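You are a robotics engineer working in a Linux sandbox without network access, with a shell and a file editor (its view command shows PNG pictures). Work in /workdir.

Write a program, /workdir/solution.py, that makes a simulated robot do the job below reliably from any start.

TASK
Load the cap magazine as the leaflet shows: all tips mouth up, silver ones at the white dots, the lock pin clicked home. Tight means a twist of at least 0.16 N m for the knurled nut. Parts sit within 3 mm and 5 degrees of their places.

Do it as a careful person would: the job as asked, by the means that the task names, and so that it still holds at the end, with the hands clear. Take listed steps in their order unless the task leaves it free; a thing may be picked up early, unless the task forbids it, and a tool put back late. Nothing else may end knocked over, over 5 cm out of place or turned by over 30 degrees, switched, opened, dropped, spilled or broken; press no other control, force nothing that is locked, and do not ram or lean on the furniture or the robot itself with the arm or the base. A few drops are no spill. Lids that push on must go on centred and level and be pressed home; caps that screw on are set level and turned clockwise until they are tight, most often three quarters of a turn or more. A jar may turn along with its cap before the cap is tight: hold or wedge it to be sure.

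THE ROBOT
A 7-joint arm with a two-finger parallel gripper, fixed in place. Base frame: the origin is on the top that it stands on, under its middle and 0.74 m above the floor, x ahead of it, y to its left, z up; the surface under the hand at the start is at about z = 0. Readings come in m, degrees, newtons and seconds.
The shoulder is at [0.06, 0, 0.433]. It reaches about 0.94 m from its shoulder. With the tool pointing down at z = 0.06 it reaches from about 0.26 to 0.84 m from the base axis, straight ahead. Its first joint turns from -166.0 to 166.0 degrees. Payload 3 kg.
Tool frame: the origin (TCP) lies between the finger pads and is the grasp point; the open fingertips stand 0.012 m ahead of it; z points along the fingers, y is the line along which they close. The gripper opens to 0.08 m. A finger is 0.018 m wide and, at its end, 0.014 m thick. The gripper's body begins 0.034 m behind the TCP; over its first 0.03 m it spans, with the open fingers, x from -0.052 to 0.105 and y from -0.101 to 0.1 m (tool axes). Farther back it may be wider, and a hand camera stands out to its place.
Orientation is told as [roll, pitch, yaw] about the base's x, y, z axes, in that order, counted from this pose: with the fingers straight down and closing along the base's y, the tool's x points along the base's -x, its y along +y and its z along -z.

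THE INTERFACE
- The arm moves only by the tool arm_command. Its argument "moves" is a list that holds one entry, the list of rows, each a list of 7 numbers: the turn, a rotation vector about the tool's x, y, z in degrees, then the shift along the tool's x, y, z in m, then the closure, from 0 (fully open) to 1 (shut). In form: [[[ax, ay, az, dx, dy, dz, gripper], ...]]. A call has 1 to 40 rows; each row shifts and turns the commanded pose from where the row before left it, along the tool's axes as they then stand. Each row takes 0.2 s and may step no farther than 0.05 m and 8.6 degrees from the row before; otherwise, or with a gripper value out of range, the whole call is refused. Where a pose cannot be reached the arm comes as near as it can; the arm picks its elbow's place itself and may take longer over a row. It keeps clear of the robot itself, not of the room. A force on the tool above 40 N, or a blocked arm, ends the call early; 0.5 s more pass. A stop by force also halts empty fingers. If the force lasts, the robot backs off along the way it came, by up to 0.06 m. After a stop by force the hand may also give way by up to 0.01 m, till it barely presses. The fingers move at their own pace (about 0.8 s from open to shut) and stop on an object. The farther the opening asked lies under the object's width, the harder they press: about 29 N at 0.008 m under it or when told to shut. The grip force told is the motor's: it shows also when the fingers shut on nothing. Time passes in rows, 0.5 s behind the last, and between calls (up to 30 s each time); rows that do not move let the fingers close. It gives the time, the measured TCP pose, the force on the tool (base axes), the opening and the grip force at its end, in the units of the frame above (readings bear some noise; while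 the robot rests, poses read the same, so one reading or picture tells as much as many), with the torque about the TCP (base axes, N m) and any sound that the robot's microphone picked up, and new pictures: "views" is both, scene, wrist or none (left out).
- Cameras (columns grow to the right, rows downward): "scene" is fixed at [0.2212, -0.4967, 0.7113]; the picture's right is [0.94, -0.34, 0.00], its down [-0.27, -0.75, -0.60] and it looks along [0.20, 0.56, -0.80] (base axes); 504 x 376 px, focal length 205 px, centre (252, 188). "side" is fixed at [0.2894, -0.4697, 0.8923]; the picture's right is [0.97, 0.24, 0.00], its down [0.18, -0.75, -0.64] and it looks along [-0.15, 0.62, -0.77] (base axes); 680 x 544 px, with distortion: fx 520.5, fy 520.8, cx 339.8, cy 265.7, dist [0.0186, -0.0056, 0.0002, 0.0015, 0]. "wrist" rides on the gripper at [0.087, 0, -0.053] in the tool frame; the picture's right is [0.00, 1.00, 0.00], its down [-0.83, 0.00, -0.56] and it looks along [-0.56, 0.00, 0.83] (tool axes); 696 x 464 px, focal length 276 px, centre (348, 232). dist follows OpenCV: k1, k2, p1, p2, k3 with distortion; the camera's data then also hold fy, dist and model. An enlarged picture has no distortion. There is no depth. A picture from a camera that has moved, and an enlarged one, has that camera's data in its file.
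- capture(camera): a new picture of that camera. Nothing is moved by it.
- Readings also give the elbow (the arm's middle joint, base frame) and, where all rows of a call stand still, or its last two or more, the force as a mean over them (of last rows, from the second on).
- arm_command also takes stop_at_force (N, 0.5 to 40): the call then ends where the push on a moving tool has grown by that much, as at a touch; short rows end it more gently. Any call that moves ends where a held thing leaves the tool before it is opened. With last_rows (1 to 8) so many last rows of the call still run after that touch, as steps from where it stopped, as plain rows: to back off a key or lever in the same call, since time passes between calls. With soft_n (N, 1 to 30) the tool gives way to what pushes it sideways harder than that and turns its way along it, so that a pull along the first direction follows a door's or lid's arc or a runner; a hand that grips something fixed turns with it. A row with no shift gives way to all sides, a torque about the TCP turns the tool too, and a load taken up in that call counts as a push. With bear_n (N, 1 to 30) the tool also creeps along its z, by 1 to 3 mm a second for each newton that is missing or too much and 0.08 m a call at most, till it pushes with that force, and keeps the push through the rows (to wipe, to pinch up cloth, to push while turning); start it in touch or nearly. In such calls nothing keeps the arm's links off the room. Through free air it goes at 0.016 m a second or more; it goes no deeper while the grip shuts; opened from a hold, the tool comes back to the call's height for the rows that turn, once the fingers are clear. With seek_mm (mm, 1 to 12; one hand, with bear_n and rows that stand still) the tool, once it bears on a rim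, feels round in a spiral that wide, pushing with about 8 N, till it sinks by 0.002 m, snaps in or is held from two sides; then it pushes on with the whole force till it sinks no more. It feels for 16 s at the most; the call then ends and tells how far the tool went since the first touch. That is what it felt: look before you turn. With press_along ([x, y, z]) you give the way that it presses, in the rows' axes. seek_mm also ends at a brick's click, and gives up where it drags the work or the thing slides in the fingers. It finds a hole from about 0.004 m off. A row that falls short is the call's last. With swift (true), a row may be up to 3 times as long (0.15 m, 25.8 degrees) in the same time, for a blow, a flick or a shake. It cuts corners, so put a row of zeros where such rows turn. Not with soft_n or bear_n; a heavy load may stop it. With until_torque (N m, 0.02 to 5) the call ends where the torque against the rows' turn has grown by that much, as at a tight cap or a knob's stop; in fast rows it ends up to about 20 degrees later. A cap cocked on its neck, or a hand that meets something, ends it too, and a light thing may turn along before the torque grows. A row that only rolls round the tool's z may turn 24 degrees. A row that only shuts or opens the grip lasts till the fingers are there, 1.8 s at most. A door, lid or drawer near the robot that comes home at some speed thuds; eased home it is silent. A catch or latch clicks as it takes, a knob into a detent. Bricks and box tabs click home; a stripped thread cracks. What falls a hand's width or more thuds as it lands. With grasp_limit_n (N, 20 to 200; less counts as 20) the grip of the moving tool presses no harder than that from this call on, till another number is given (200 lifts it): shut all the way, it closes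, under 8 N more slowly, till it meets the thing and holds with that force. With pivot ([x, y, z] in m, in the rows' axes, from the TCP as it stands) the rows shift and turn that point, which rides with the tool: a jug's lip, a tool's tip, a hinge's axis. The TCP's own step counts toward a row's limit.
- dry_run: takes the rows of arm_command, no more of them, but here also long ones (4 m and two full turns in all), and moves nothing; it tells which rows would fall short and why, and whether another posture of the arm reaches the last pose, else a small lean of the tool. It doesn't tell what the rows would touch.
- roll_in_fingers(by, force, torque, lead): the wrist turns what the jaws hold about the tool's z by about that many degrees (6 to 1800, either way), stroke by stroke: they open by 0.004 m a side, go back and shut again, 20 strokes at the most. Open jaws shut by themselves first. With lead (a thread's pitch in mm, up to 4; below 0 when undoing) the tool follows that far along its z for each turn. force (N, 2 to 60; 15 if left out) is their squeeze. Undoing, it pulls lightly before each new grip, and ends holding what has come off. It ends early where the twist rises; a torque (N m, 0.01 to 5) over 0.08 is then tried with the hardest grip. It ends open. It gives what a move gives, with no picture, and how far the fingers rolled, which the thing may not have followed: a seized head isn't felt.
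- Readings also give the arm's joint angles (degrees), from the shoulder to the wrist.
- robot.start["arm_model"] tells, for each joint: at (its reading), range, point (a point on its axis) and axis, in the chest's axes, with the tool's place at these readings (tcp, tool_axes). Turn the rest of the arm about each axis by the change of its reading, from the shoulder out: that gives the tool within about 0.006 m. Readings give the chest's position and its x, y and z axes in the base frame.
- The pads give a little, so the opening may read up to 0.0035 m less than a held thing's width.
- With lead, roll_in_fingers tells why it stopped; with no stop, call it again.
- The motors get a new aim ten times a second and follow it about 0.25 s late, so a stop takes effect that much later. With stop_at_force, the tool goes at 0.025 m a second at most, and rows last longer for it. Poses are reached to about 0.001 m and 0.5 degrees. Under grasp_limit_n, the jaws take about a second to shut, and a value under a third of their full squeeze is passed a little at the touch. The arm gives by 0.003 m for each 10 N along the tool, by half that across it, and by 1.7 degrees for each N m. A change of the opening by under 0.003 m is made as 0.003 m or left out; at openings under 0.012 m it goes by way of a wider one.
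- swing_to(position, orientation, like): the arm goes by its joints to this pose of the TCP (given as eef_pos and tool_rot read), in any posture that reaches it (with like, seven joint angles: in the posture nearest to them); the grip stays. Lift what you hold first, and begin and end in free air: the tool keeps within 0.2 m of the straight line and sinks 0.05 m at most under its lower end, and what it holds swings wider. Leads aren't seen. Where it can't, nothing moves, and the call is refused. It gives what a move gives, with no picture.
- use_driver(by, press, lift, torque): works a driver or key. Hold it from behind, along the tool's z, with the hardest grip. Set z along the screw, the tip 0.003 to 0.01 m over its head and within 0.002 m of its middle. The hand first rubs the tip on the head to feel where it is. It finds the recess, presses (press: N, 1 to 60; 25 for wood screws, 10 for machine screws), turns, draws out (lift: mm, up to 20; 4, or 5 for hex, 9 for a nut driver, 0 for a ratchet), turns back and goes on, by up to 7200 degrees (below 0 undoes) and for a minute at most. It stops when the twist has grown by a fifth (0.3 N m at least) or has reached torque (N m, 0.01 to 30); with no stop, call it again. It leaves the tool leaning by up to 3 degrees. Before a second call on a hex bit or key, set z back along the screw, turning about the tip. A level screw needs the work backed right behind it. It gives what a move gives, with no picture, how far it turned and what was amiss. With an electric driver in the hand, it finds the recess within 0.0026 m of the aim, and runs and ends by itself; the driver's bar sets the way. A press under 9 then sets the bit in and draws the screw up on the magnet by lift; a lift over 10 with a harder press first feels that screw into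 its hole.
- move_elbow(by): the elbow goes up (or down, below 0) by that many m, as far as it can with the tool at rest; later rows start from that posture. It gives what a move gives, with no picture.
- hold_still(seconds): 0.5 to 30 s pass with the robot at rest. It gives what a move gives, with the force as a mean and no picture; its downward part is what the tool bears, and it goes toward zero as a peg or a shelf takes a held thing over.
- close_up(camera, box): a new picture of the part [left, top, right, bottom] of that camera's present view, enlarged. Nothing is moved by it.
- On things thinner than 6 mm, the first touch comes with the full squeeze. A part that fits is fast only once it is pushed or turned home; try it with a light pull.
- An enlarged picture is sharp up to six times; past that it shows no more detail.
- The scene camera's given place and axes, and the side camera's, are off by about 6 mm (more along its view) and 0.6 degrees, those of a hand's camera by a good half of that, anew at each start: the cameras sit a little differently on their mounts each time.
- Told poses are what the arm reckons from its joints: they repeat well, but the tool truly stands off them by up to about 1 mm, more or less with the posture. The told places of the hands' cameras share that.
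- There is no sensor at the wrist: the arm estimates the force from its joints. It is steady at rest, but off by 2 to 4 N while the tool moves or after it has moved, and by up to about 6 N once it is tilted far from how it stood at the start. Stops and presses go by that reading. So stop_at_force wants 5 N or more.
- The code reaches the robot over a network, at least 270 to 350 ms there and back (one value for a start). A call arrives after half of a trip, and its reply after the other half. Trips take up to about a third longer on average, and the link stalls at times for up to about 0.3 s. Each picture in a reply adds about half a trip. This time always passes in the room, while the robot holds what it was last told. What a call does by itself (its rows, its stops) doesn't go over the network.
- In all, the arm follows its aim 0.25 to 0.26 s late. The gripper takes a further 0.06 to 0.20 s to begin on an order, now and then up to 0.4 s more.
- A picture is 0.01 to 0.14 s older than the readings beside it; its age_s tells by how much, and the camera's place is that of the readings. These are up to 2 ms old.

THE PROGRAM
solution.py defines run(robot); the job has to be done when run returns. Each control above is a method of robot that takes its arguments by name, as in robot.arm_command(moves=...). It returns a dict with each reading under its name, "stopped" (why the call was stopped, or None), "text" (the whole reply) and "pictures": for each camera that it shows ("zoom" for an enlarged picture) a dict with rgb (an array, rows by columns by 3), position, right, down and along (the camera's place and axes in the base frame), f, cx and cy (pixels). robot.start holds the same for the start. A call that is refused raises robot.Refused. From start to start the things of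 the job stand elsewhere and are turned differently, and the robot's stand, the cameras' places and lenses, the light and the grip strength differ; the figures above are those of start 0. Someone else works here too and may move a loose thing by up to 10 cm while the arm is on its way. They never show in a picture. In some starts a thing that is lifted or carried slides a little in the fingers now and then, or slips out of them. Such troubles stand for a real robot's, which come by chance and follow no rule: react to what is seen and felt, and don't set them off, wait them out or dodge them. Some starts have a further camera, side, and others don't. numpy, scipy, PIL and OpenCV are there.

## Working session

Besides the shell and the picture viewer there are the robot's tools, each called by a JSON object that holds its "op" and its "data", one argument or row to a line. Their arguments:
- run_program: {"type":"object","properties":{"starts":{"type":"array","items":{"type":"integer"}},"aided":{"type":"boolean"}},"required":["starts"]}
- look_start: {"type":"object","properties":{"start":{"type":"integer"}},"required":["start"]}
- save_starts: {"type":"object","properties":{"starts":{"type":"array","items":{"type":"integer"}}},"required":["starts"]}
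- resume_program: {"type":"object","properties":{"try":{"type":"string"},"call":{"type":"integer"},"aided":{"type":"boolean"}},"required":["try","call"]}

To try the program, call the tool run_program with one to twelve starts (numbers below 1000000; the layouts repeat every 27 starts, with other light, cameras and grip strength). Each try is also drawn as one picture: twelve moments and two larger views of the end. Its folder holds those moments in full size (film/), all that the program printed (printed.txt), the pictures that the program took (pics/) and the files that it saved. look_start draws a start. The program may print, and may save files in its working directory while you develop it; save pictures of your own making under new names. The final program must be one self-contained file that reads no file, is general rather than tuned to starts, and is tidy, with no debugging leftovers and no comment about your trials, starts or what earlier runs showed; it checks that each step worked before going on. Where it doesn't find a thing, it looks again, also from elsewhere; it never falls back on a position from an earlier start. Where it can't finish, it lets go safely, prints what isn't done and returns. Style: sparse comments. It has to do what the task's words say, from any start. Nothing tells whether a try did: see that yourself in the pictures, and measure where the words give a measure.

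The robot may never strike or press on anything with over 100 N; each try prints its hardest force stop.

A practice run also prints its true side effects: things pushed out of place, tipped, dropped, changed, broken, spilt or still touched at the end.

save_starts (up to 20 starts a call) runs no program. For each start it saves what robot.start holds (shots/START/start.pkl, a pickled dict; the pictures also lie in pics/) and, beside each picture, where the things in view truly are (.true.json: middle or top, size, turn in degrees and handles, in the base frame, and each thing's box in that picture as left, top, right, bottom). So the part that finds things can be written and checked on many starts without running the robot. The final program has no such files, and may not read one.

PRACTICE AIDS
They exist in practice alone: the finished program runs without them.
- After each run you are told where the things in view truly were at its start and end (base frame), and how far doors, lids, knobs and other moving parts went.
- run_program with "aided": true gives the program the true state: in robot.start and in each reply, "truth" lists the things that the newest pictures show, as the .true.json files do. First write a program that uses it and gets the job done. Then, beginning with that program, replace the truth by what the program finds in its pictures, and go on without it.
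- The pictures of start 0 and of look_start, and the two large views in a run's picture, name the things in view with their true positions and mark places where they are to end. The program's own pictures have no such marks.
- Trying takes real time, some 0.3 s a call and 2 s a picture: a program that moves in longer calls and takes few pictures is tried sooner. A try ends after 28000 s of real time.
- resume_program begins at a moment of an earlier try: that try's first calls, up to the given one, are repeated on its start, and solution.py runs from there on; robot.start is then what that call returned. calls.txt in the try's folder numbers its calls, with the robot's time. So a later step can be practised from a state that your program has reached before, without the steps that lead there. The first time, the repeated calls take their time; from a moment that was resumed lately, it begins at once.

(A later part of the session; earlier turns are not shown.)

```bash
cd /workdir; cat src/a_geometry.py src/b_robot.py src/c_arm.py
```

```text
"""Loads the cap magazine: wheel, silver tips, copper tips, cover, nut, lock pin."""
import heapq
import itertools
import re
from functools import cached_property

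import cv2
import numpy as np
from scipy.optimize import least_squares
from scipy.spatial.transform import Rotation

UP = np.array([0.0, 0.0, 1.0])
DOWNWARD = np.diag([-1.0, 1.0, -1.0])


class Trouble(Exception):
    """A step did not work out."""


class Again(Trouble):
    """A step has to be planned anew; nothing has been lost from sight."""


class OutOfReach(Again):
    """The arm can't take a pose."""


# ---------------------------------------------------------------- geometry

def turn(axis, degrees):
    a = np.radians(np.asarray(degrees, float))
    i, j = (axis + 1) % 3, (axis + 2) % 3
    M = np.zeros(a.shape + (3, 3))
    M[..., axis, axis] = 1
    M[..., i, i] = M[..., j, j] = np.cos(a)
    M[..., j, i] = np.sin(a)
    M[..., i, j] = -np.sin(a)
    return M


def spin(vector):
    return Rotation.from_rotvec(vector).as_matrix()


def attitude(yaw, tilt=0.0):
    """Tool axes; a positive tilt lifts the camera's side."""
    return turn(2, yaw) @ turn(1, tilt) @ DOWNWARD


def heading(degrees):
    a = np.radians(degrees)
    return np.stack([np.cos(a), np.sin(a), 0 * a], -1)


def bearing(v):
    return np.degrees(np.arctan2(v[..., 1], v[..., 0]))


def wrap(degrees, period=360):
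    return (degrees + period / 2) % period - period / 2


def length(v):
    return np.linalg.norm(v, axis=-1)


def unit(v):
    return v / np.maximum(length(v), 1e-12)[..., None]


def apart(a, b):
    return length(np.asarray(a)[..., :2] - np.asarray(b)[..., :2])


def at_height(p, z):
    return np.array([p[0], p[1], z])


def angle_between(a, b):
    return np.degrees(np.arccos(np.clip((unit(a) * unit(b)).sum(-1), -1, 1)))


def rotation_between(A, B):
    return np.degrees(np.arccos(np.clip(((A * B).sum((-1, -2)) - 1) / 2, -1, 1)))


def swivel(a, b):
    """The least rotation that takes direction a to direction b."""
    return spin(unit(np.cross(a, b)) * np.radians(angle_between(a, b)))


def leans(*angles):
    """No turn, and leans by these angles to eight sides."""
    return spin([0 * UP] + [np.radians(a) * h for a in angles for h in heading(np.arange(0, 360, 45))])


class Solid:
    """A convex obstacle, given by its outward planes and its corners."""

    def __init__(self, normals, corners):
        self.normals, self.corners = unit(np.array(normals, np.float32)), np.array(corners, float)
        self.offsets = (self.normals @ self.corners.T).max(1).astype(np.float32)
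        self.low, self.high = self.corners.min(0), self.corners.max(0)

    def distance(self, P):
        return (self.normals @ P.T - self.offsets[:, None]).max(0)

    def placed(self, p, R):
        return Solid(self.normals @ R.T, p + self.corners @ R.T)


def prism(outline, normals, bottom, top):
    return Solid([*normals, UP, -UP], [at_height(c, z) for c in outline for z in (bottom, top)])


def column(r, bottom, top, at=(0, 0)):
    around = heading(np.arange(0, 360, 22.5))
    return prism(at_height(at, 0) + r * around, around, bottom, top)


def slab(x, y, bottom, top, at=(0, 0)):
    outline = [(at[0] + i * x, at[1] + j * y) for i in (-1, 1) for j in (-1, 1)]
    return prism(outline, heading(np.arange(0, 360, 90.0)), bottom, top)


def clearance(P, solids, radii=0.0, cap=0.04, beneath=True):
    """The least distance of each of n sets of points or balls (n x k x 3) from the solids, or from those not beneath it."""
    out, Q = np.full(len(P), cap), np.ascontiguousarray(np.moveaxis(P, 2, 0), np.float32)
    low, high = Q.min(2) - cap - np.max(radii), Q.max(2) + cap + np.max(radii)
    if not beneath:
        low[2] += cap - 0.0005
    bounds = np.reshape([(s.low, s.high) for s in solids], (-1, 2, 3, 1))
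    near = ((low < bounds[:, 1]) & (high > bounds[:, 0])).all(1)
    for k in np.nonzero(near.any(1))[0]:
        d = solids[k].distance(Q[:, near[k]].reshape(3, -1).T).reshape(-1, P.shape[1]) - radii
        out[near[k]] = np.minimum(out[near[k]], d.min(1))
    return out


# ---------------------------------------------------------------- the robot's shape and kinematics

SHOULDER = np.array([0.06, 0.0, 0.433])
UPPER_ARM, FOREARM = np.array([0.0825, 0, 0.316]), np.array([-0.0825, 0, 0.384])
WRIST_TO_TOOL = np.array([-0.088, 0, 0.207])
LIMITS = np.array([[-164, 164], [-99, 99], [-164, 164], [6, 174], [-164, 164], [-33, 179], [-209, 119]], float)
FULL_GAP = 0.08
PAD = np.array([0, 0, 0.0036])
CAMERA_AT = np.array([0.0868, 0, -0.0534])
CAMERA_AXES = np.array([[0, -0.8268, -0.5625], [1, 0, 0], [0, -0.5625, 0.8268]])

# Balls (x, y, z, r in mm) on each link, from the shoulder to the hand.
LINK_BALLS = [np.array(balls) / 1000 for balls in (
    [(0, -75, 0, 58), (0, -35, -60, 60)],
    [(0, 75, 0, 58), (0, 35, 60, 60), (0, 0, 120, 58), (0, 0, 180, 58)],
    [(-82, 0, -80, 60), (-40, 35, -35, 58), (0, 60, 0, 55)],
    [(0, -60, 0, 55), (-40, -35, 40, 58), (-82, 0, 90, 58)],
    [(0, 0, -230, 58), (0, 40, -180, 50), (0, 80, -130, 34), (0, 90, -80, 36), (0, 80, -5, 53), (0, 30, 0, 50)],
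    [(0, -5, 0, 50), (-45, 0, 0, 50), (-88, 0, -35, 50), (-88, 0, 15, 48)],
    [(0, 0, -135, 48), (0, -70, -125, 28), (0, 78, -108, 26), (0, -75, -68, 36), (0, 75, -68, 36),
     (93, 0, -65, 26), (-40, 0, -64, 26)])]
BALL_RADII = np.concatenate([b[:, 3] for b in LINK_BALLS])
BALL_LINK = np.concatenate([[i] * len(b) for i, b in enumerate(LINK_BALLS)])
BALL_PAIRS = np.nonzero((BALL_LINK[None] - BALL_LINK[:, None] >= 3)
                        | ((BALL_LINK[None] == 6) & (BALL_LINK[:, None] == 4)))
OUTER_BALLS = (BALL_LINK >= 2) & (np.arange(len(BALL_LINK)) < len(BALL_LINK) - 4)
STAND = [slab(0.175, 0.175, 0.068, 0.101, (-0.028, 0.044)), column(0.112, 0, 0.07), column(0.076, 0.1, 0.24, SHOULDER),
         slab(0.092, 0.085, 0.1, 0.24, (-0.005, 0)), column(0.06, 0.24, 0.49, SHOULDER), column(0.04, 0.1, 1.5, (-0.17, 0.175))]
TABLE = slab(2, 2, -0.1, 0)
LEVERS = np.array([0.6, 0.65, 0.5, 0.5, 0.25, 0.25, 0.12]) * np.pi / 180


def shell(lo, hi, step):
    """Points on the faces of a box given in mm."""
    axes = [np.linspace(a, b, int(np.ceil((b - a) / step)) + 1) for a, b in zip(lo, hi)]
    P = np.stack(np.meshgrid(*axes), -1).reshape(-1, 3)
    return P[((P == lo) | (P == hi)).any(1)] / 1000


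FINGER = np.vstack([shell((-9, 0, -5), (9, 14, 9.5), 7.5), shell((-6.5, 0, 12), (6.5, 14, 12.3), 14),
                    shell((-10, 11, -15), (10, 20, -14), 10), shell((-11, 12, -34), (11, 26, -22), 14)])
FINGER_OUTLINES = [shell((-10, -0.5, -6), (10, 15, 13), 30),
                   np.vstack([shell((-10, 3, -6), (10, 15, -5), 30), shell((-12, 10, -36), (12, 27, -20), 30)])]
CAMERA_BODY = shell((-17, -14, -26), (17, 14, 1), 14) @ CAMERA_AXES.T + CAMERA_AT
HAND = np.vstack([shell((-20, -101, -42), (20, 101, -34), 11), shell((-24, -101, -106), (24, 101, -56), 26),
                  shell((-53, -18, -84), (-30, 18, -45), 13), shell((30, -8, -92), (75, 8, -68), 16), CAMERA_BODY])


def finger_points(gap):
    finger = FINGER + [0, gap / 2, 0]
    return np.vstack([finger, finger * [1, -1, 1]])


def place_points(points, p, R):
    return p[..., None, :] + points @ np.swapaxes(R, -1, -2)


def chain(q):
    """The place and axes of each link for joint readings q."""
    R1 = turn(2, q[..., 0])
    R2 = R1 @ turn(1, q[..., 1])
    R3 = R2 @ turn(2, q[..., 2])
    R4 = R3 @ turn(1, q[..., 3])
    R5 = R4 @ turn(2, q[..., 4])
    R6 = R5 @ turn(1, q[..., 5])
    elbow = SHOULDER + R3 @ UPPER_ARM
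    wrist = elbow + R4 @ FOREARM
    shoulder = np.broadcast_to(SHOULDER, elbow.shape)
    return [(shoulder, R1), (shoulder, R2), (elbow, R3), (elbow, R4), (wrist, R5), (wrist, R6),
            (wrist + R6 @ WRIST_TO_TOOL, R6 @ turn(2, q[..., 6]))]


def postures(p, R, q7=np.arange(-203.0, 116.0, 3.0)):
    """The elbow-up postures that put the tool at this pose, one for each feasible last-joint angle."""
    R6 = R @ turn(2, -q7)
    d = p - R6 @ WRIST_TO_TOOL - SHOULDER
    a, b = length(UPPER_ARM), length(FOREARM)
    found = []
    with np.errstate(invalid='ignore'):
        q4 = np.degrees(np.arccos((length(d) ** 2 - a * a - b * b) / (2 * a * b))) + angle_between(UPPER_ARM, FOREARM)
        v4 = turn(1, -q4) @ UPPER_ARM + FOREARM
        v6 = np.einsum('nij,ni->nj', R6, d)
        roll = np.degrees(np.arcsin(-v6[:, 1] / v4[:, 0]))
        for q5 in (roll, wrap(180 - roll)):
            q6 = wrap(np.degrees(np.arctan2(v4[:, 0] * np.cos(np.radians(q5)), v4[:, 2])
                                 - np.arctan2(v6[:, 0], v6[:, 2])))
            R3 = R6 @ turn(1, -q6) @ turn(2, -q5) @ turn(1, -q4)
            for s in (1, -1):
                found.append(np.stack([bearing(s * R3[:, :, 2]), s * np.degrees(np.arccos(R3[:, 2, 2])),
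                                       bearing(s * R3[:, 2] * [-1, 1, 0]), q4, q5, q6, q7], 1))
    q = np.vstack(found)
    return q[(joint_room(q) > 2) & (abs(q[:, 2]) < 110) & (q[:, 3] > 30)]


def joint_room(q):
    return np.minimum(q - LIMITS[:, 0], LIMITS[:, 1] - q).min(-1)


def arm_clearance(q, solids):
    """How far each posture keeps from the arm itself and from the solids."""
    balls = np.concatenate([place_points(b[:, :3], *link) for b, link in zip(LINK_BALLS, chain(q))], 1)
    i, j = BALL_PAIRS
    own = (length(balls[:, i] - balls[:, j]) - BALL_RADII[i] - BALL_RADII[j]).min(1)
    return own, clearance(balls[:, OUTER_BALLS], solids, BALL_RADII[OUTER_BALLS])


def best_posture(p, R, solids, near, keep=0.07):
    """The easiest clear posture for a tool pose and its cost, or (None, inf)."""
    q = postures(p, R)
    if not len(q):
        return None, np.inf
    own, room = arm_clearance(q, solids)
    room = np.minimum(own + 0.005, room)
    cost = (0.12 * abs(q[:, 2]) + 0.06 * abs(q[:, 4]) + keep * length(q - near)
            + 1.5 * np.maximum(18 - joint_room(q), 0) + 0.8 * np.maximum(55 - q[:, 3], 0) + 600 * (0.04 - room))
    cost[room < 0.004] = np.inf
    k = cost.argmin()
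    return (q[k], cost[k]) if np.isfinite(cost[k]) else (None, np.inf)


def route(start, goal, points, solids, rng):
    """Postures from start to goal, joined by straight joint moves that keep the arm and the tool's points clear."""
    def state(q):
        p, R = chain(q)[-1]
        own, room = arm_clearance(q, solids)
        return p, own, np.minimum(room, clearance(place_points(points, p, R), solids))

    ends, own_at_ends, room_at_ends = state(np.array([start, goal]))

    def clear(q):
        p, own, room = state(q)
        need = (room_at_ends - 0.002 + 0.15 * length(p[:, None] - ends)).min(1)
        return (room > np.minimum(need, 0.02)) & (own > min(0, own_at_ends.min()) - 0.001)

    def passable(a, b):
        q = np.linspace(a, b, int(abs(b - a) @ LEVERS / 0.012) + 3)[1:-1]
        return clear(q[len(q) % 5 // 2::5]).all() and clear(q).all()

    if passable(start, goal):
        return [goal]
    vias = [best_posture(p + h * UP, R, solids, q, 0.5)[0]
            for q in (start, goal) for p, R in [chain(q)[-1]] for h in (0.04, 0.1, 0.18, 0.3)]
    scattered = (start + rng.uniform(-0.1, 1.1, (400, 1)) * (goal - start) + [0, -8, 0, -12, 0, 0, 0]
                 + rng.normal(size=(400, 7)) * rng.uniform(0.2, 1, (400, 1)) * [25, 20, 20, 25, 30, 25, 40])
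    vias = np.vstack([q for q in vias if q is not None] + [scattered[joint_room(scattered) > 3]])
    nodes = np.vstack([start, goal, vias[clear(vias)][:90]])
    cost = length((nodes[:, None] - nodes) * LEVERS) + 0.15
    queue, came_from = [(0, 0, 0, 0)], {}
    for _ in range(2500):
        if not queue:
            break
        _, spent, node, parent = heapq.heappop(queue)
        if node in came_from or (node and not passable(nodes[parent], nodes[node])):
            continue
        came_from[node] = parent
        if node == 1:
            way = [1]
            while came_from[way[-1]]:
                way.append(came_from[way[-1]])
            return list(nodes[way[::-1]])
        for k in range(1, len(nodes)):
            if k not in came_from:
                heapq.heappush(queue, (spent + cost[node, k] + 1.3 * cost[k, 1] * (k != 1), spent + cost[node, k], k, node))
    raise OutOfReach('no clear way for the arm')


# ---------------------------------------------------------------- moving

THREAD_PITCH = 1.25
TWIST = 0.32


class Arm:
    """Keeps the readings and the commanded pose (aim, axes), from which all rows are counted."""

    def __init__(self, robot):
        self.robot = robot
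        self.take(robot.start)
        self.aim, self.axes = self.p, self.R
        self.closure = float(np.clip(1 - self.gap / FULL_GAP, 0, 1))

    def take(self, reply):
        self.p = np.array(reply['eef_pos'], float)
        self.R = Rotation.from_euler('xyz', reply['tool_rot'], degrees=True).as_matrix() @ DOWNWARD
        self.q = np.array(reply['joint angles'], float)
        self.gap = reply['finger_gap']
        self.stopped = reply['stopped']
        self.text = reply['text']

    def rows(self, way, step):
        poses, rows = [(self.aim, self.axes)], []
        for goal, axes in way:
            p, R = poses[-1]
            vector = Rotation.from_matrix(R.T @ axes).as_rotvec()
            n = int(max(1, np.ceil(length(goal - p) / step), np.ceil(np.degrees(length(vector)) / 6)))
            for i in range(1, n + 1):
                shift = poses[-1][1].T @ (goal - p) / n
                rows.append([*np.degrees(vector / n).tolist(), *shift.tolist(), self.closure])
                poses.append((p + (goal - p) * i / n, R @ spin(vector * i / n)))
        return poses, rows

    def follow(self, way, step=0.012, **options):
        """Straight moves through poses; False if the arm was stopped."""
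        poses, rows = self.rows(way, step)
        for first in range(0, len(rows), 40):
            self.take(self.robot.arm_command(moves=[rows[first:first + 40]], **options))
            if self.stopped:
                row = re.search(r'row (\d+)', self.stopped)
                k = min(first + (int(row[1]) if row else 1), len(rows))
                (start, _), (end, self.axes) = poses[k - 1], poses[k]
                self.aim = start + unit(end - start) * ((self.p - start) @ unit(end - start))
                if 'measured' in self.stopped or length(self.aim - self.p) > 0.003 or rotation_between(self.axes, self.R) > 1.5:
                    self.aim, self.axes = self.p, self.R
                return False
        self.aim, self.axes = poses[-1]
        return True

    def move(self, p, R=None, step=0.012, **options):
        return self.follow([(p, self.axes if R is None else R)], step, **options)

    def feel(self, p, force=7):
        """Moves on to p, slowly at the last, until it touches something; True if it got there."""
        for _ in range(4):
            before, way = self.p, p - self.aim
            stops = [(p - left * unit(way), self.axes) for left in (0.004, 0.003, 0.002, 0.001) if left < length(way)]
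            if self.follow([*stops, (p, self.axes)], 0.004, stop_at_force=force):
                return length(self.p - p) < 0.008
            if length(self.p - before) < 0.001:
                break
        return False

    def seek(self, force, width):
        """Bears down and feels round for a hole."""
        self.take(self.robot.arm_command(moves=[[[0] * 6 + [self.closure]] * 3], bear_n=force, seek_mm=width,
                                         press_along=(self.R.T @ -UP).tolist()))
        self.aim, self.axes = self.p, self.R

    def roll(self, degrees):
        """Turns what is between the fingers along a thread, stroke by stroke; True if it ran against the twist."""
        self.take(self.robot.roll_in_fingers(by=degrees, force=20, torque=TWIST, lead=np.copysign(THREAD_PITCH, degrees).item()))
        self.aim, self.axes, self.closure = self.p, self.R, float(np.clip(1 - self.gap / FULL_GAP, 0, 1))
        return 'torque asked' in self.text

    def holds_twist(self):
        """Grips and turns slowly clockwise. A short empty turn first keeps the joint's friction out of the reading."""
        if self.q[6] > 50:
            self.move(self.aim, self.axes @ turn(2, -65))
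        self.move(self.aim, self.axes @ turn(2, 5))
        self.set_gap(0)
        self.follow([(self.aim, self.axes @ turn(2, 1.25 * k)) for k in range(1, 41)], until_torque=TWIST)
        return 'torque grew' in self.text

    def reaches(self, way):
        return 'would fall short' not in self.robot.dry_run(moves=[self.rows(way, 0.02)[1]])['text']

    def settle(self, p, R):
        """Takes out the small errors that friction leaves."""
        self.move(p, R)
        for _ in range(3):
            self.rest()
            if apart(p, self.p) < 0.0003 and rotation_between(R, self.R) < 0.4:
                break
            self.move(self.aim + p - self.p, R @ self.R.T @ self.axes)

    def swing(self, q, splits=2):
        """A straight joint move, in parts if it is long or refused."""
        start = self.q
        if abs(q - start).max() < 100:
            p, R = chain(q)[-1]
            angles = Rotation.from_matrix(R @ DOWNWARD).as_euler('xyz', degrees=True)
            try:
                self.take(self.robot.swing_to(position=p.tolist(), orientation=angles.tolist(), like=q.tolist()))
                self.aim, self.axes = (self.p, self.R) if self.stopped else (p, R)
                return not self.stopped
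            except self.robot.Refused:
                if not splits:
                    return self.follow(list(zip(*chain(np.linspace(start, q, 7)[1:])[-1])), 0.03) and length(self.p - p) < 0.01
                splits -= 1
        return self.swing((start + q) / 2, splits) and self.swing(q, splits)

    def set_gap(self, gap):
        closure = float(np.clip(1 - gap / FULL_GAP, 0, 1))
        if closure != self.closure:
            self.closure = closure
            if not self.move(self.aim):
                self.move(self.aim)

    def rest(self):
        self.take(self.robot.hold_still(seconds=0.5))
```

```bash
cd /workdir; cat src/d_picture.py src/e_shapes.py src/f_kinds.py
```

```text
# ---------------------------------------------------------------- pictures

class Camera:
    """The hand camera: where the robot believes it (at, axes, in the tool's axes), and its offset from there."""

    def __init__(self, first):
        self.f, self.size = first['f'], np.array(np.shape(first['rgb'])[1::-1])
        self.at, self.axes, self.offset = CAMERA_AT, CAMERA_AXES, np.zeros(6)


class Picture:
    def __init__(self, data, camera, gap):
        self.rgb, self.camera, self.gap = np.asarray(data['rgb']), camera, gap
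        self.size = np.array(self.rgb.shape[1::-1])
        self.f, self.middle = data['f'], np.array([data['cx'], data['cy']], float)
        u, _, v = np.linalg.svd(np.stack([data['right'], data['down'], data['along']], 1).astype(float))
        self.told_at, self.told_axes = np.array(data['position'], float), u @ v
        self.tool_R = self.told_axes @ camera.axes.T
        self.tool_p = self.told_at - self.tool_R @ camera.at

    @property
    def eye(self):
        return self.told_at + self.told_axes @ self.camera.offset[:3]

    @property
    def axes(self):
        return self.told_axes @ spin(self.camera.offset[3:])

    def project(self, P):
        d = (P - self.eye) @ self.axes
        return d[..., :2] / np.maximum(d[..., 2:], 1e-3) * self.f + self.middle

    def ground(self, uv, z):
        ray = np.concatenate([(uv - self.middle) / self.f, np.ones_like(uv[..., :1])], -1) @ self.axes.T
        return self.eye + ray * ((z - self.eye[2]) / np.minimum(ray[..., 2:], -0.05))

    def scale(self, p):
        """Pixels per metre at p."""
        return self.f / length(p - self.eye)

    def sample(self, image, uv):
        flat = (np.clip(uv, -9, 9999).reshape(-1, uv.shape[-2], 2) - 0.5).astype(np.float32)
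        return cv2.remap(image, flat, None, cv2.INTER_LINEAR).reshape(uv.shape[:-1] + image.shape[2:])

    def paint(self, mask, P, value):
        uv = self.project(P[(P - self.eye) @ self.axes[:, 2] > 0.005])
        if len(uv) > 2:
            cv2.fillConvexPoly(mask, cv2.convexHull(np.clip(uv, -2e4, 2e4).astype(np.int32)), value)

    @cached_property
    def clear(self):
        """1 where the fingers are not in the way."""
        mask = np.ones(self.rgb.shape[:2], np.float32)
        for side in (1, -1):
            for piece in FINGER_OUTLINES:
                self.paint(mask, place_points((piece + [0, self.gap / 2, 0]) * [1, side, 1], self.tool_p, self.tool_R), 0)
        return mask

    @cached_property
    def soft(self):
        return cv2.GaussianBlur(np.sqrt(self.rgb.astype(np.float32) / 255), (0, 0), 1.0)

    @cached_property
    def slopes(self):
        """The structure tensor (trace, difference, cross term) in units of the picture's grain."""
        gy, gx = np.gradient(self.soft, axis=(0, 1))
        tensor = np.stack([(gx * gx + gy * gy).sum(2), (gx * gx - gy * gy).sum(2), 2 * (gx * gy).sum(2)], -1)
        return tensor / (9 * np.percentile(tensor[::3, ::3, 0], 35) + 0.003 ** 2)

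    def directions(self, blur):
        """The doubled direction of edges, of length 1 where they are distinct."""
        tensor = cv2.GaussianBlur(self.slopes, (0, 0), max(blur / 2, 0.3))
        return cv2.GaussianBlur(tensor[..., 1:] / (tensor[..., :1] + 1), (0, 0), max(blur / 2, 0.3)) * self.clear[..., None]

    @cached_property
    def colours(self):
        """Brightness, warmth and greenness, as logarithms against the table's blue."""
        log = np.log(cv2.GaussianBlur(self.rgb, (0, 0), 0.8).astype(np.float32) + 10)
        r, g, b = np.moveaxis(log, 2, 0)
        blue = (b - r > 0.22) & (b - g > 0.06) & (g - r > 0.1) & (g > 4.1)
        if blue.mean() > 0.03:
            blue &= b - r > 0.75 * np.percentile((b - r)[blue], 70)
        r, g, b = np.moveaxis(log - (np.median(log[blue], 0) if blue.mean() > 0.02 else np.log([115, 160, 205])), 2, 0)
        return np.stack([(r + g + b) / 3, r - b, g - (r + b) / 2], -1).astype(np.float32)

    @cached_property
    def odd(self):
        """1 where something else than the table shows."""
        coarse = np.clip(self.colours * 100 + 128, 0, 255).astype(np.uint8)
        local = self.colours - (cv2.medianBlur(coarse, 31).astype(np.float32) - 128) / 100
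        bright, warm, green = np.moveaxis(self.colours, 2, 0)
        return ((abs(warm) > 0.22) | (abs(green) > 0.15) | (bright < -0.95)
                | (local[..., 1] > 0.1) | (local[..., 0] > 0.2) & (bright > -0.2)).astype(np.uint8)

    @cached_property
    def table(self):
        """The outline of the table top in the picture."""
        _, labels, stats, _ = cv2.connectedComponentsWithStats(cv2.erode(1 - self.odd, np.ones((5, 5), np.uint8)))
        blue = np.bincount(labels.ravel(), ((abs(self.colours[..., 1]) < 0.12) & (abs(self.colours[..., 0]) < 0.4)).ravel())
        blue[0] = 0
        mask = (blue >= 0.2 * blue.max())[labels].astype(np.uint8)
        return np.vstack(cv2.findContours(mask, cv2.RETR_EXTERNAL, cv2.CHAIN_APPROX_NONE)[0])[:, 0]


# ---------------------------------------------------------------- matching edges

def ring(r, z, n, at=(0, 0), arc=(0, 360), face=1, hole=False):
    """Edge points in mm, each with its tangent and the normals of the two faces that meet there."""
    out = heading(arc[0] + (np.arange(n) + 0.5) * (arc[1] - arc[0]) / n)
    up = np.tile(face * UP, (n, 1))
    return np.stack([np.array([*at, z]) + r * out, np.cross(UP, out), up, up if hole else out], 1)


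def line(a, b, z, n):
    a, b = np.array([*a, z], float), np.array([*b, z], float)
    up = np.tile(UP, (n, 1))
    return np.stack([a + np.outer((np.arange(n) + 0.5) / n, b - a), np.tile(unit(b - a), (n, 1)), up, up], 1)


def rectangle(x, y, z, n, corner=0, at=0):
    return np.vstack([line((at + s * x, corner - y), (at + s * x, y - corner), z, n) for s in (1, -1)]
                     + [line((at + corner - x, s * y), (at + x - corner, s * y), z, n) for s in (1, -1)])


def dee(r, flat, z):
    a = np.degrees(np.arccos(flat / r))
    half = 0.85 * np.sqrt(r * r - flat * flat)
    return np.vstack([ring(r, z, 14, arc=(a + 5, 355 - a), hole=True), line((flat, -half), (flat, half), z, 6)])


class Shape:
    """The edges of a thing; profile lists (r, z) up its round side, which gives its silhouette."""

    def __init__(self, *outlines, profile=()):
        self.points, self.tangents, self.faces, self.walls = np.moveaxis(np.vstack(outlines), 1, 0)
        self.points = self.points / 1000
        stations = [(np.add(a, np.subtract(b, a) * (i + 0.5) / n), unit(np.array([b[1] - a[1], a[0] - b[0]], float)))
                    for a, b, n in profile for i in range(n)]
        self.sides, self.normals = np.moveaxis(np.reshape(stations, (-1, 2, 2)), 1, 0)
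        self.sides = self.sides / 1000

    def edges(self, p, R, eye):
        """The points and tangents that show from the eye, in the thing's own axes."""
        e = (eye - p) @ R
        view = e - self.points
        shown = ((view * self.faces).sum(1) > 0.1 * length(view)) | ((view * self.walls).sum(1) > 0.1 * length(view))
        P, T = [self.points[shown]], [self.tangents[shown]]
        (r, z), (nr, nz) = self.sides.T, self.normals.T
        cosine = (nr * r - nz * (e[2] - z)) / (nr * max(length(e[:2]), 1e-6))
        ok = abs(cosine) < 0.95
        for side in (1, -1):
            out = heading(bearing(e) + side * np.degrees(np.arccos(cosine[ok])))
            P.append(out * r[ok, None] + UP * z[ok, None])
            T.append(np.cross(out * nr[ok, None] + UP * nz[ok, None], unit(e - P[-1])))
        return np.vstack(P), np.vstack(T)


def edge_normals(picture, P, T):
    uv = picture.project(P)
    t = unit(picture.project(P + 1e-4 * T) - uv)
    return uv, np.stack([t[:, 1], -t[:, 0]], 1)


def edge_scores(picture, shape, centres, turns, step, pivot):
    """For each turn, how well the edges fit (0 to 1) with the shape's pivot at each of the centres."""
    middle = centres.mean(0)
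    field = picture.directions(min(0.7 * step * picture.scale(middle), 9))
    for R in turns:
        P, T = shape.edges(middle - R @ pivot, R, picture.eye)
        P, T = (P - pivot) @ R.T, T @ R.T
        uv, n = edge_normals(picture, middle + P, T)
        doubled = np.stack([n[:, 0] ** 2 - n[:, 1] ** 2, 2 * n[:, 0] * n[:, 1]], 1).astype(np.float32)
        found = picture.sample(field, picture.project(centres[:, None] + P)).reshape(len(centres), -1)
        yield found @ doubled.ravel() / max(picture.sample(picture.clear, uv[None]).sum(), 0.6 * len(P))


def match(picture, shape, centres, turns, step, pivot=np.zeros(3)):
    """The best of these turns and places for the shape's pivot: (score, p, R)."""
    scores = np.array(list(edge_scores(picture, shape, centres, turns, step, pivot)))
    i, k = np.unravel_index(scores.argmax(), scores.shape)
    return scores[i, k], centres[k] - turns[i] @ pivot, turns[i]


def match_in_space(pictures, kind, places, turns, step):
    """For each place of a kind's middle, its best score over all pictures and the turn that gives it."""
    layer = step * 0.3 / kind.extent
    z = np.round(places[:, 2:] / layer) * layer
    streams, lookups = [], []
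    for picture in pictures:
        cells, lookup = np.unique(np.round(picture.ground(picture.project(places), z) / step), axis=0, return_inverse=True)
        streams.append(edge_scores(picture, kind.shape, cells * step, turns, step, kind.middle))
        lookups.append(lookup.ravel())
    best, which = np.full(len(places), -1.0), np.zeros(len(places), int)
    for i, rows in enumerate(zip(*streams)):
        score = np.mean([row[lookup] for row, lookup in zip(rows, lookups)], 0)
        which[score > best] = i
        best = np.maximum(best, score)
    return best, turns[which]


def grid(middle, reach, step, axes=np.eye(3)[:2]):
    g = np.arange(-round(reach / step), round(reach / step) + 1) * step
    offsets = np.stack(np.meshgrid(g, g), -1).reshape(-1, 2)
    return middle + offsets[length(offsets) <= reach + step / 2] @ axes


class EdgePoints:
    """Where a picture shows the edges of a shape that stands about at (p, R)."""

    def __init__(self, picture, shape, p, R, reach):
        P, T = shape.edges(p, R, picture.eye)
        uv, n = edge_normals(picture, p + P @ R.T, T @ R.T)
        self.picture, self.shape, self.scale = picture, shape, picture.scale(p)
        span = max(reach * self.scale, 2.0)
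        s = np.linspace(-1, 1, 2 * int(min(2 * span, 25)) + 1)
        probes = uv[:, None] + n[:, None] * (s * span)[:, None]
        shown = picture.sample(picture.clear, probes).min(1) > 0.99
        trace, difference, cross = np.moveaxis(picture.sample(picture.slopes, probes), 2, 0)
        along = difference * (n[:, :1] ** 2 - n[:, 1:] ** 2) + cross * 2 * n[:, :1] * n[:, 1:]
        normal = [picture.sample(picture.soft, probes + k * n[:, None]) for k in (0.75, -0.75)]
        strength = length(normal[0] - normal[1])
        k, i = (strength * (1 - 0.3 * s * s)).argmax(1), np.arange(len(P))
        found = shown & (k > 0) & (k < len(s) - 1) & (along[i, k] > 0.5 * (trace[i, k] + 1))
        k, i = k[found], i[found]
        a, b, c = strength[i, k - 1], strength[i, k], strength[i, k + 1]
        offset = s[k] + np.clip(0.5 * (a - c) / np.minimum(a - 2 * b + c, -1e-9), -1, 1) * (s[1] - s[0])
        self.points, self.normals, self.uv = P[i], n[i], uv[i] + n[i] * offset[:, None] * span
        self.expected = max(shown.sum(), 0.5 * len(P), 1)

    def misses(self, p, R):
        """In mm."""
        return ((self.picture.project(p + self.points @ R.T) - self.uv) * self.normals).sum(1) / self.scale * 1000

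    def quality(self, p, R):
        share = (abs(self.misses(p, R)) < 0.25 + 600 / self.scale).sum() / self.expected
        return np.sqrt(share * max(match(self.picture, self.shape, p[None], [R], 0.0007)[0], 0))


def refine(pictures, shape, p, R, freedom, reaches):
    """Fits a pose that is free along the rows of freedom (shift, turn): (quality from 0 to 1, p, R)."""
    def pose(x):
        twist = x @ freedom
        return p + twist[:3], spin(twist[3:]) @ R

    def misses(x):
        return np.concatenate([e.misses(*pose(x)) for e in edges])

    x = np.zeros(len(freedom))
    for reach in reaches:
        edges = [EdgePoints(picture, shape, *pose(x), reach) for picture in pictures]
        slopes = np.stack([misses(x + d) - misses(x - d) for d in 0.05 * np.eye(len(x))], 1) / 0.1
        for _ in range(8):
            off = misses(x)
            weighted = slopes.T / (1 + (off / max(250 * reach, 0.15)) ** 2)
            x = x - np.linalg.solve(weighted @ slopes + 0.03 * np.eye(len(x)), weighted @ off + 0.03 * x)
    p, R = pose(x)
    return np.mean([e.quality(p, R) for e in edges]), p, R


ANY_WAY = np.diag([0.002] * 3 + [0.03] * 3)
SLIDING, SHIFTING, PLANAR, LEVEL = ANY_WAY[:2], ANY_WAY[:3], ANY_WAY[[0, 1, 5]], ANY_WAY[[0, 1, 2, 5]]


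# ---------------------------------------------------------------- the things

POCKETS = 18 + 36 * np.arange(10)
DOTTED = (18, 126, 162, 270)
POCKET_RING, POST_AT = 0.047, 0.08
WHEEL_SEAT, COVER_SEAT, NUT_SEAT, PIN_SEAT, SHOULDER_TOP, STUD_TOP = 0.026, 0.051, 0.069, 0.055, 0.068, 0.0812


def holes(r, z, n, places):
    return np.vstack([ring(r, z, n, at, hole=True) for at in places])


UPRIGHT, LYING = turn(1, [0, 90])


class Kind:
    """rests: (axes, height of the origin) on a flat top; period: how it repeats about its axis, 0 if it is round."""

    def __init__(self, name, shape, solids, radius, period, rests=((UPRIGHT, 0),), middle=0.0):
        self.name, self.shape, self.solids, self.radius, self.period = name, shape, solids, radius, period
        self.rests, self.middle = rests, middle * UP
        self.corners = np.vstack([s.corners for s in solids])
        self.extent = length(self.corners - self.middle).max()


DRUM = Kind('drum', Shape(ring(67.8, 32, 48), ring(63.3, 32, 30, hole=True), ring(8.8, 50.5, 20, (80, 0)),
                          holes(3, 50.5, 12, [(80, 0)]), rectangle(97.3, 77.3, 11.6, 9, 4)),
            [slab(0.0973, 0.0773, 0, 0.0116), column(0.068, 0, 0.032), column(0.008, 0, SHOULDER_TOP),
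             column(0.004, 0, STUD_TOP), column(0.0088, 0, 0.0505, (POST_AT, 0))], 0.068, 360, middle=0.032)
WHEEL = Kind('wheel', Shape(ring(60.3, 13.2, 30), holes(8.3, 13.2, 8, 47 * heading(POCKETS)[:, :2]),
                            holes(3.6, 13.3, 12, 31 * heading(DOTTED)[:, :2]), ring(14.9, 25, 12), dee(8.4, 5.5, 25)),
             [column(0.0605, 0, 0.0132), column(0.015, 0, 0.025)], 0.06, 360, middle=0.013)
COVER = Kind('cover', Shape(ring(14.9, 17.9, 24), dee(8.4, 5.5, 17.9), ring(64, 4, 40, arc=(22, 338)),
                            holes(4.05, 4, 12, [(80, 0)]), holes(7.1, 4, 12, [(0, 47)]),
                            line((62, 21.2), (85, 10.8), 4, 8), line((62, -21.2), (85, -10.8), 4, 8)),
             [column(0.064, 0, 0.004), slab(0.016, 0.014, 0, 0.004, (0.076, 0)), column(0.015, 0, 0.018)], 0.064, 360, middle=0.004)
NUT = Kind('nut', Shape(ring(15.1, 16, 30), holes(4.25, 16, 12, [(0, 0)]), ring(15.1, 5.9, 24, face=-1),
                        profile=[((15.1, 6), (15.1, 15), 3)]),
           [column(0.015, 0, 0.016)], 0.015, 0, middle=0.011)
MOUTH = ring(7.75, 22.8, 24), holes(6.25, 22.8, 20, [(0, 0)])
TIP = Shape(*MOUTH, ring(5.5, 1.9, 14, face=-1, hole=True),
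            profile=[((3, 0), (5.6, 2), 1), ((5.6, 2), (7.4, 4.5), 1), ((7.4, 4.5), (7.9, 8), 2), ((7.9, 8), (7.9, 21), 5)])
SILVER, COPPER = (Kind(f'{metal} tip', TIP, [column(0.008, 0, 0.0228)], 0.008, 0, ((UPRIGHT, 0), (LYING, 0.008)), 0.013)
                  for metal in ('silver', 'copper'))
SUNK_TIP = Kind('tip', Shape(*MOUTH, profile=[((7.9, 14), (7.9, 21), 3)]),
                [column(0.008, 0.015, 0.0228)], 0.008, 0, middle=0.019)
PIN = Kind('pin', Shape(ring(8, 0, 20, face=-1), ring(6.4, 19, 14), ring(1.6, -20, 6, face=-1),
                        profile=[((1.6, -20), (2.7, -16), 2), ((2.7, -16), (2.7, -1), 5), ((8, 1), (8, 16.5), 8),
                                 ((8, 17), (6.4, 19), 1)]),
           [column(0.008, 0, 0.019), column(0.003, -0.02, 0)], 0.008, 0, ((LYING, 0.008),), 0.009)
SUNK_PIN = Kind('pin', Shape(ring(8, 0, 20, face=-1), ring(6.4, 19, 14), profile=[((8, 1), (8, 16.5), 8), ((8, 17), (6.4, 19), 1)]),
                [column(0.008, 0, 0.019)], 0.008, 0, middle=0.009)
HOLES = {'long block': [(x, y) for x in (-20, 20) for y in (-40, 0, 40)],
         'square block': [(x, y) for x in (-20, 20) for y in (-20, 20)]}
LONG_BLOCK = Kind('long block', Shape(rectangle(36, 57, 15, 14, 6), holes(8.6, 15, 8, HOLES['long block'])),
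                  [slab(0.036, 0.057, 0, 0.015)], 0.038, 180, middle=0.015)
SQUARE_BLOCK = Kind('square block', Shape(rectangle(36, 36, 15, 12, 6), holes(8.6, 15, 8, HOLES['square block'])),
                    [slab(0.037, 0.037, 0, 0.015)], 0.038, 90, middle=0.015)
PIN_BLOCK = Kind('pin block', Shape(rectangle(20, 20, 21, 10, 5), holes(3.6, 21, 10, [(0, 0)])),
                 [slab(0.02, 0.02, 0, 0.021)], 0.022, 90, middle=0.021)
CLUTTER = Kind('something', None, [column(0.015, 0, 0.028)], 0.015, 0)
LEAFLET = Kind('leaflet', None, [Solid([(1, 0, 0), (-1, 0, 0), (0, -265, 156.5), (0, 265, 36.5), UP],
                                       [(x, *yz) for x in (-0.215, 0.215)
                                        for yz in ((-0.006, 0), (0.154, 0.272), (0.2, 0))])], 0.2, 360)
BLOCKS = LONG_BLOCK, SQUARE_BLOCK, PIN_BLOCK
WANTED = {WHEEL: 1, SILVER: 4, COPPER: 6, COVER: 1, NUT: 1, PIN: 1}


class Thing:
    def __init__(self, kind, p, R):
        self.kind, self.p, self.R = kind, p, R

    @property
    def middle(self):
        return self.p + self.R @ self.kind.middle

    @property
    def solids(self):
        return [s.placed(self.p, self.R) for s in self.kind.solids]

    @property
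    def yaw(self):
        return bearing(self.R[:, 0])

    @property
    def in_a_hole(self):
        return self.kind.shape is TIP and self.R[2, 2] > 0.99 and self.p[2] > 0.002

    def moved(self, p, R):
        return Thing(self.kind, p + R @ self.p, R @ self.R)

    def seen_from(self, p, R):
        return Thing(self.kind, (self.p - p) @ R, R.T @ self.R)


class Room:
    """What is known to be where."""

    def __init__(self):
        self.furniture = [*STAND, TABLE]
        self.drum, self.fixed, self.loose = None, [], []
        self.table = None

    def solids(self, *but):
        return self.furniture + [s for t in self.fixed + self.loose if t not in but for s in t.solids]

    def all(self, *kinds):
        return [t for t in self.loose if t.kind in kinds]

    def seated(self, kind):
        return next((t for t in self.fixed if t.kind is kind), None)

    def floor(self, p, below, *but):
        """The height of the highest top at p that lies lower than below."""
        return max(s.high[2] for s in self.solids(*but)
                   if s is TABLE or (s.high[2] < below and s.distance(at_height(p, s.high[2] - 0.001)[None])[0] < 0))

    def on_drum(self, thing):
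        return thing.middle[2] > 0.028 and apart(thing.middle, self.drum.p) < 0.075

    def missing(self):
        return [k for k, n in WANTED.items() if sum(t.kind is k for t in self.fixed + self.loose) < n]
```

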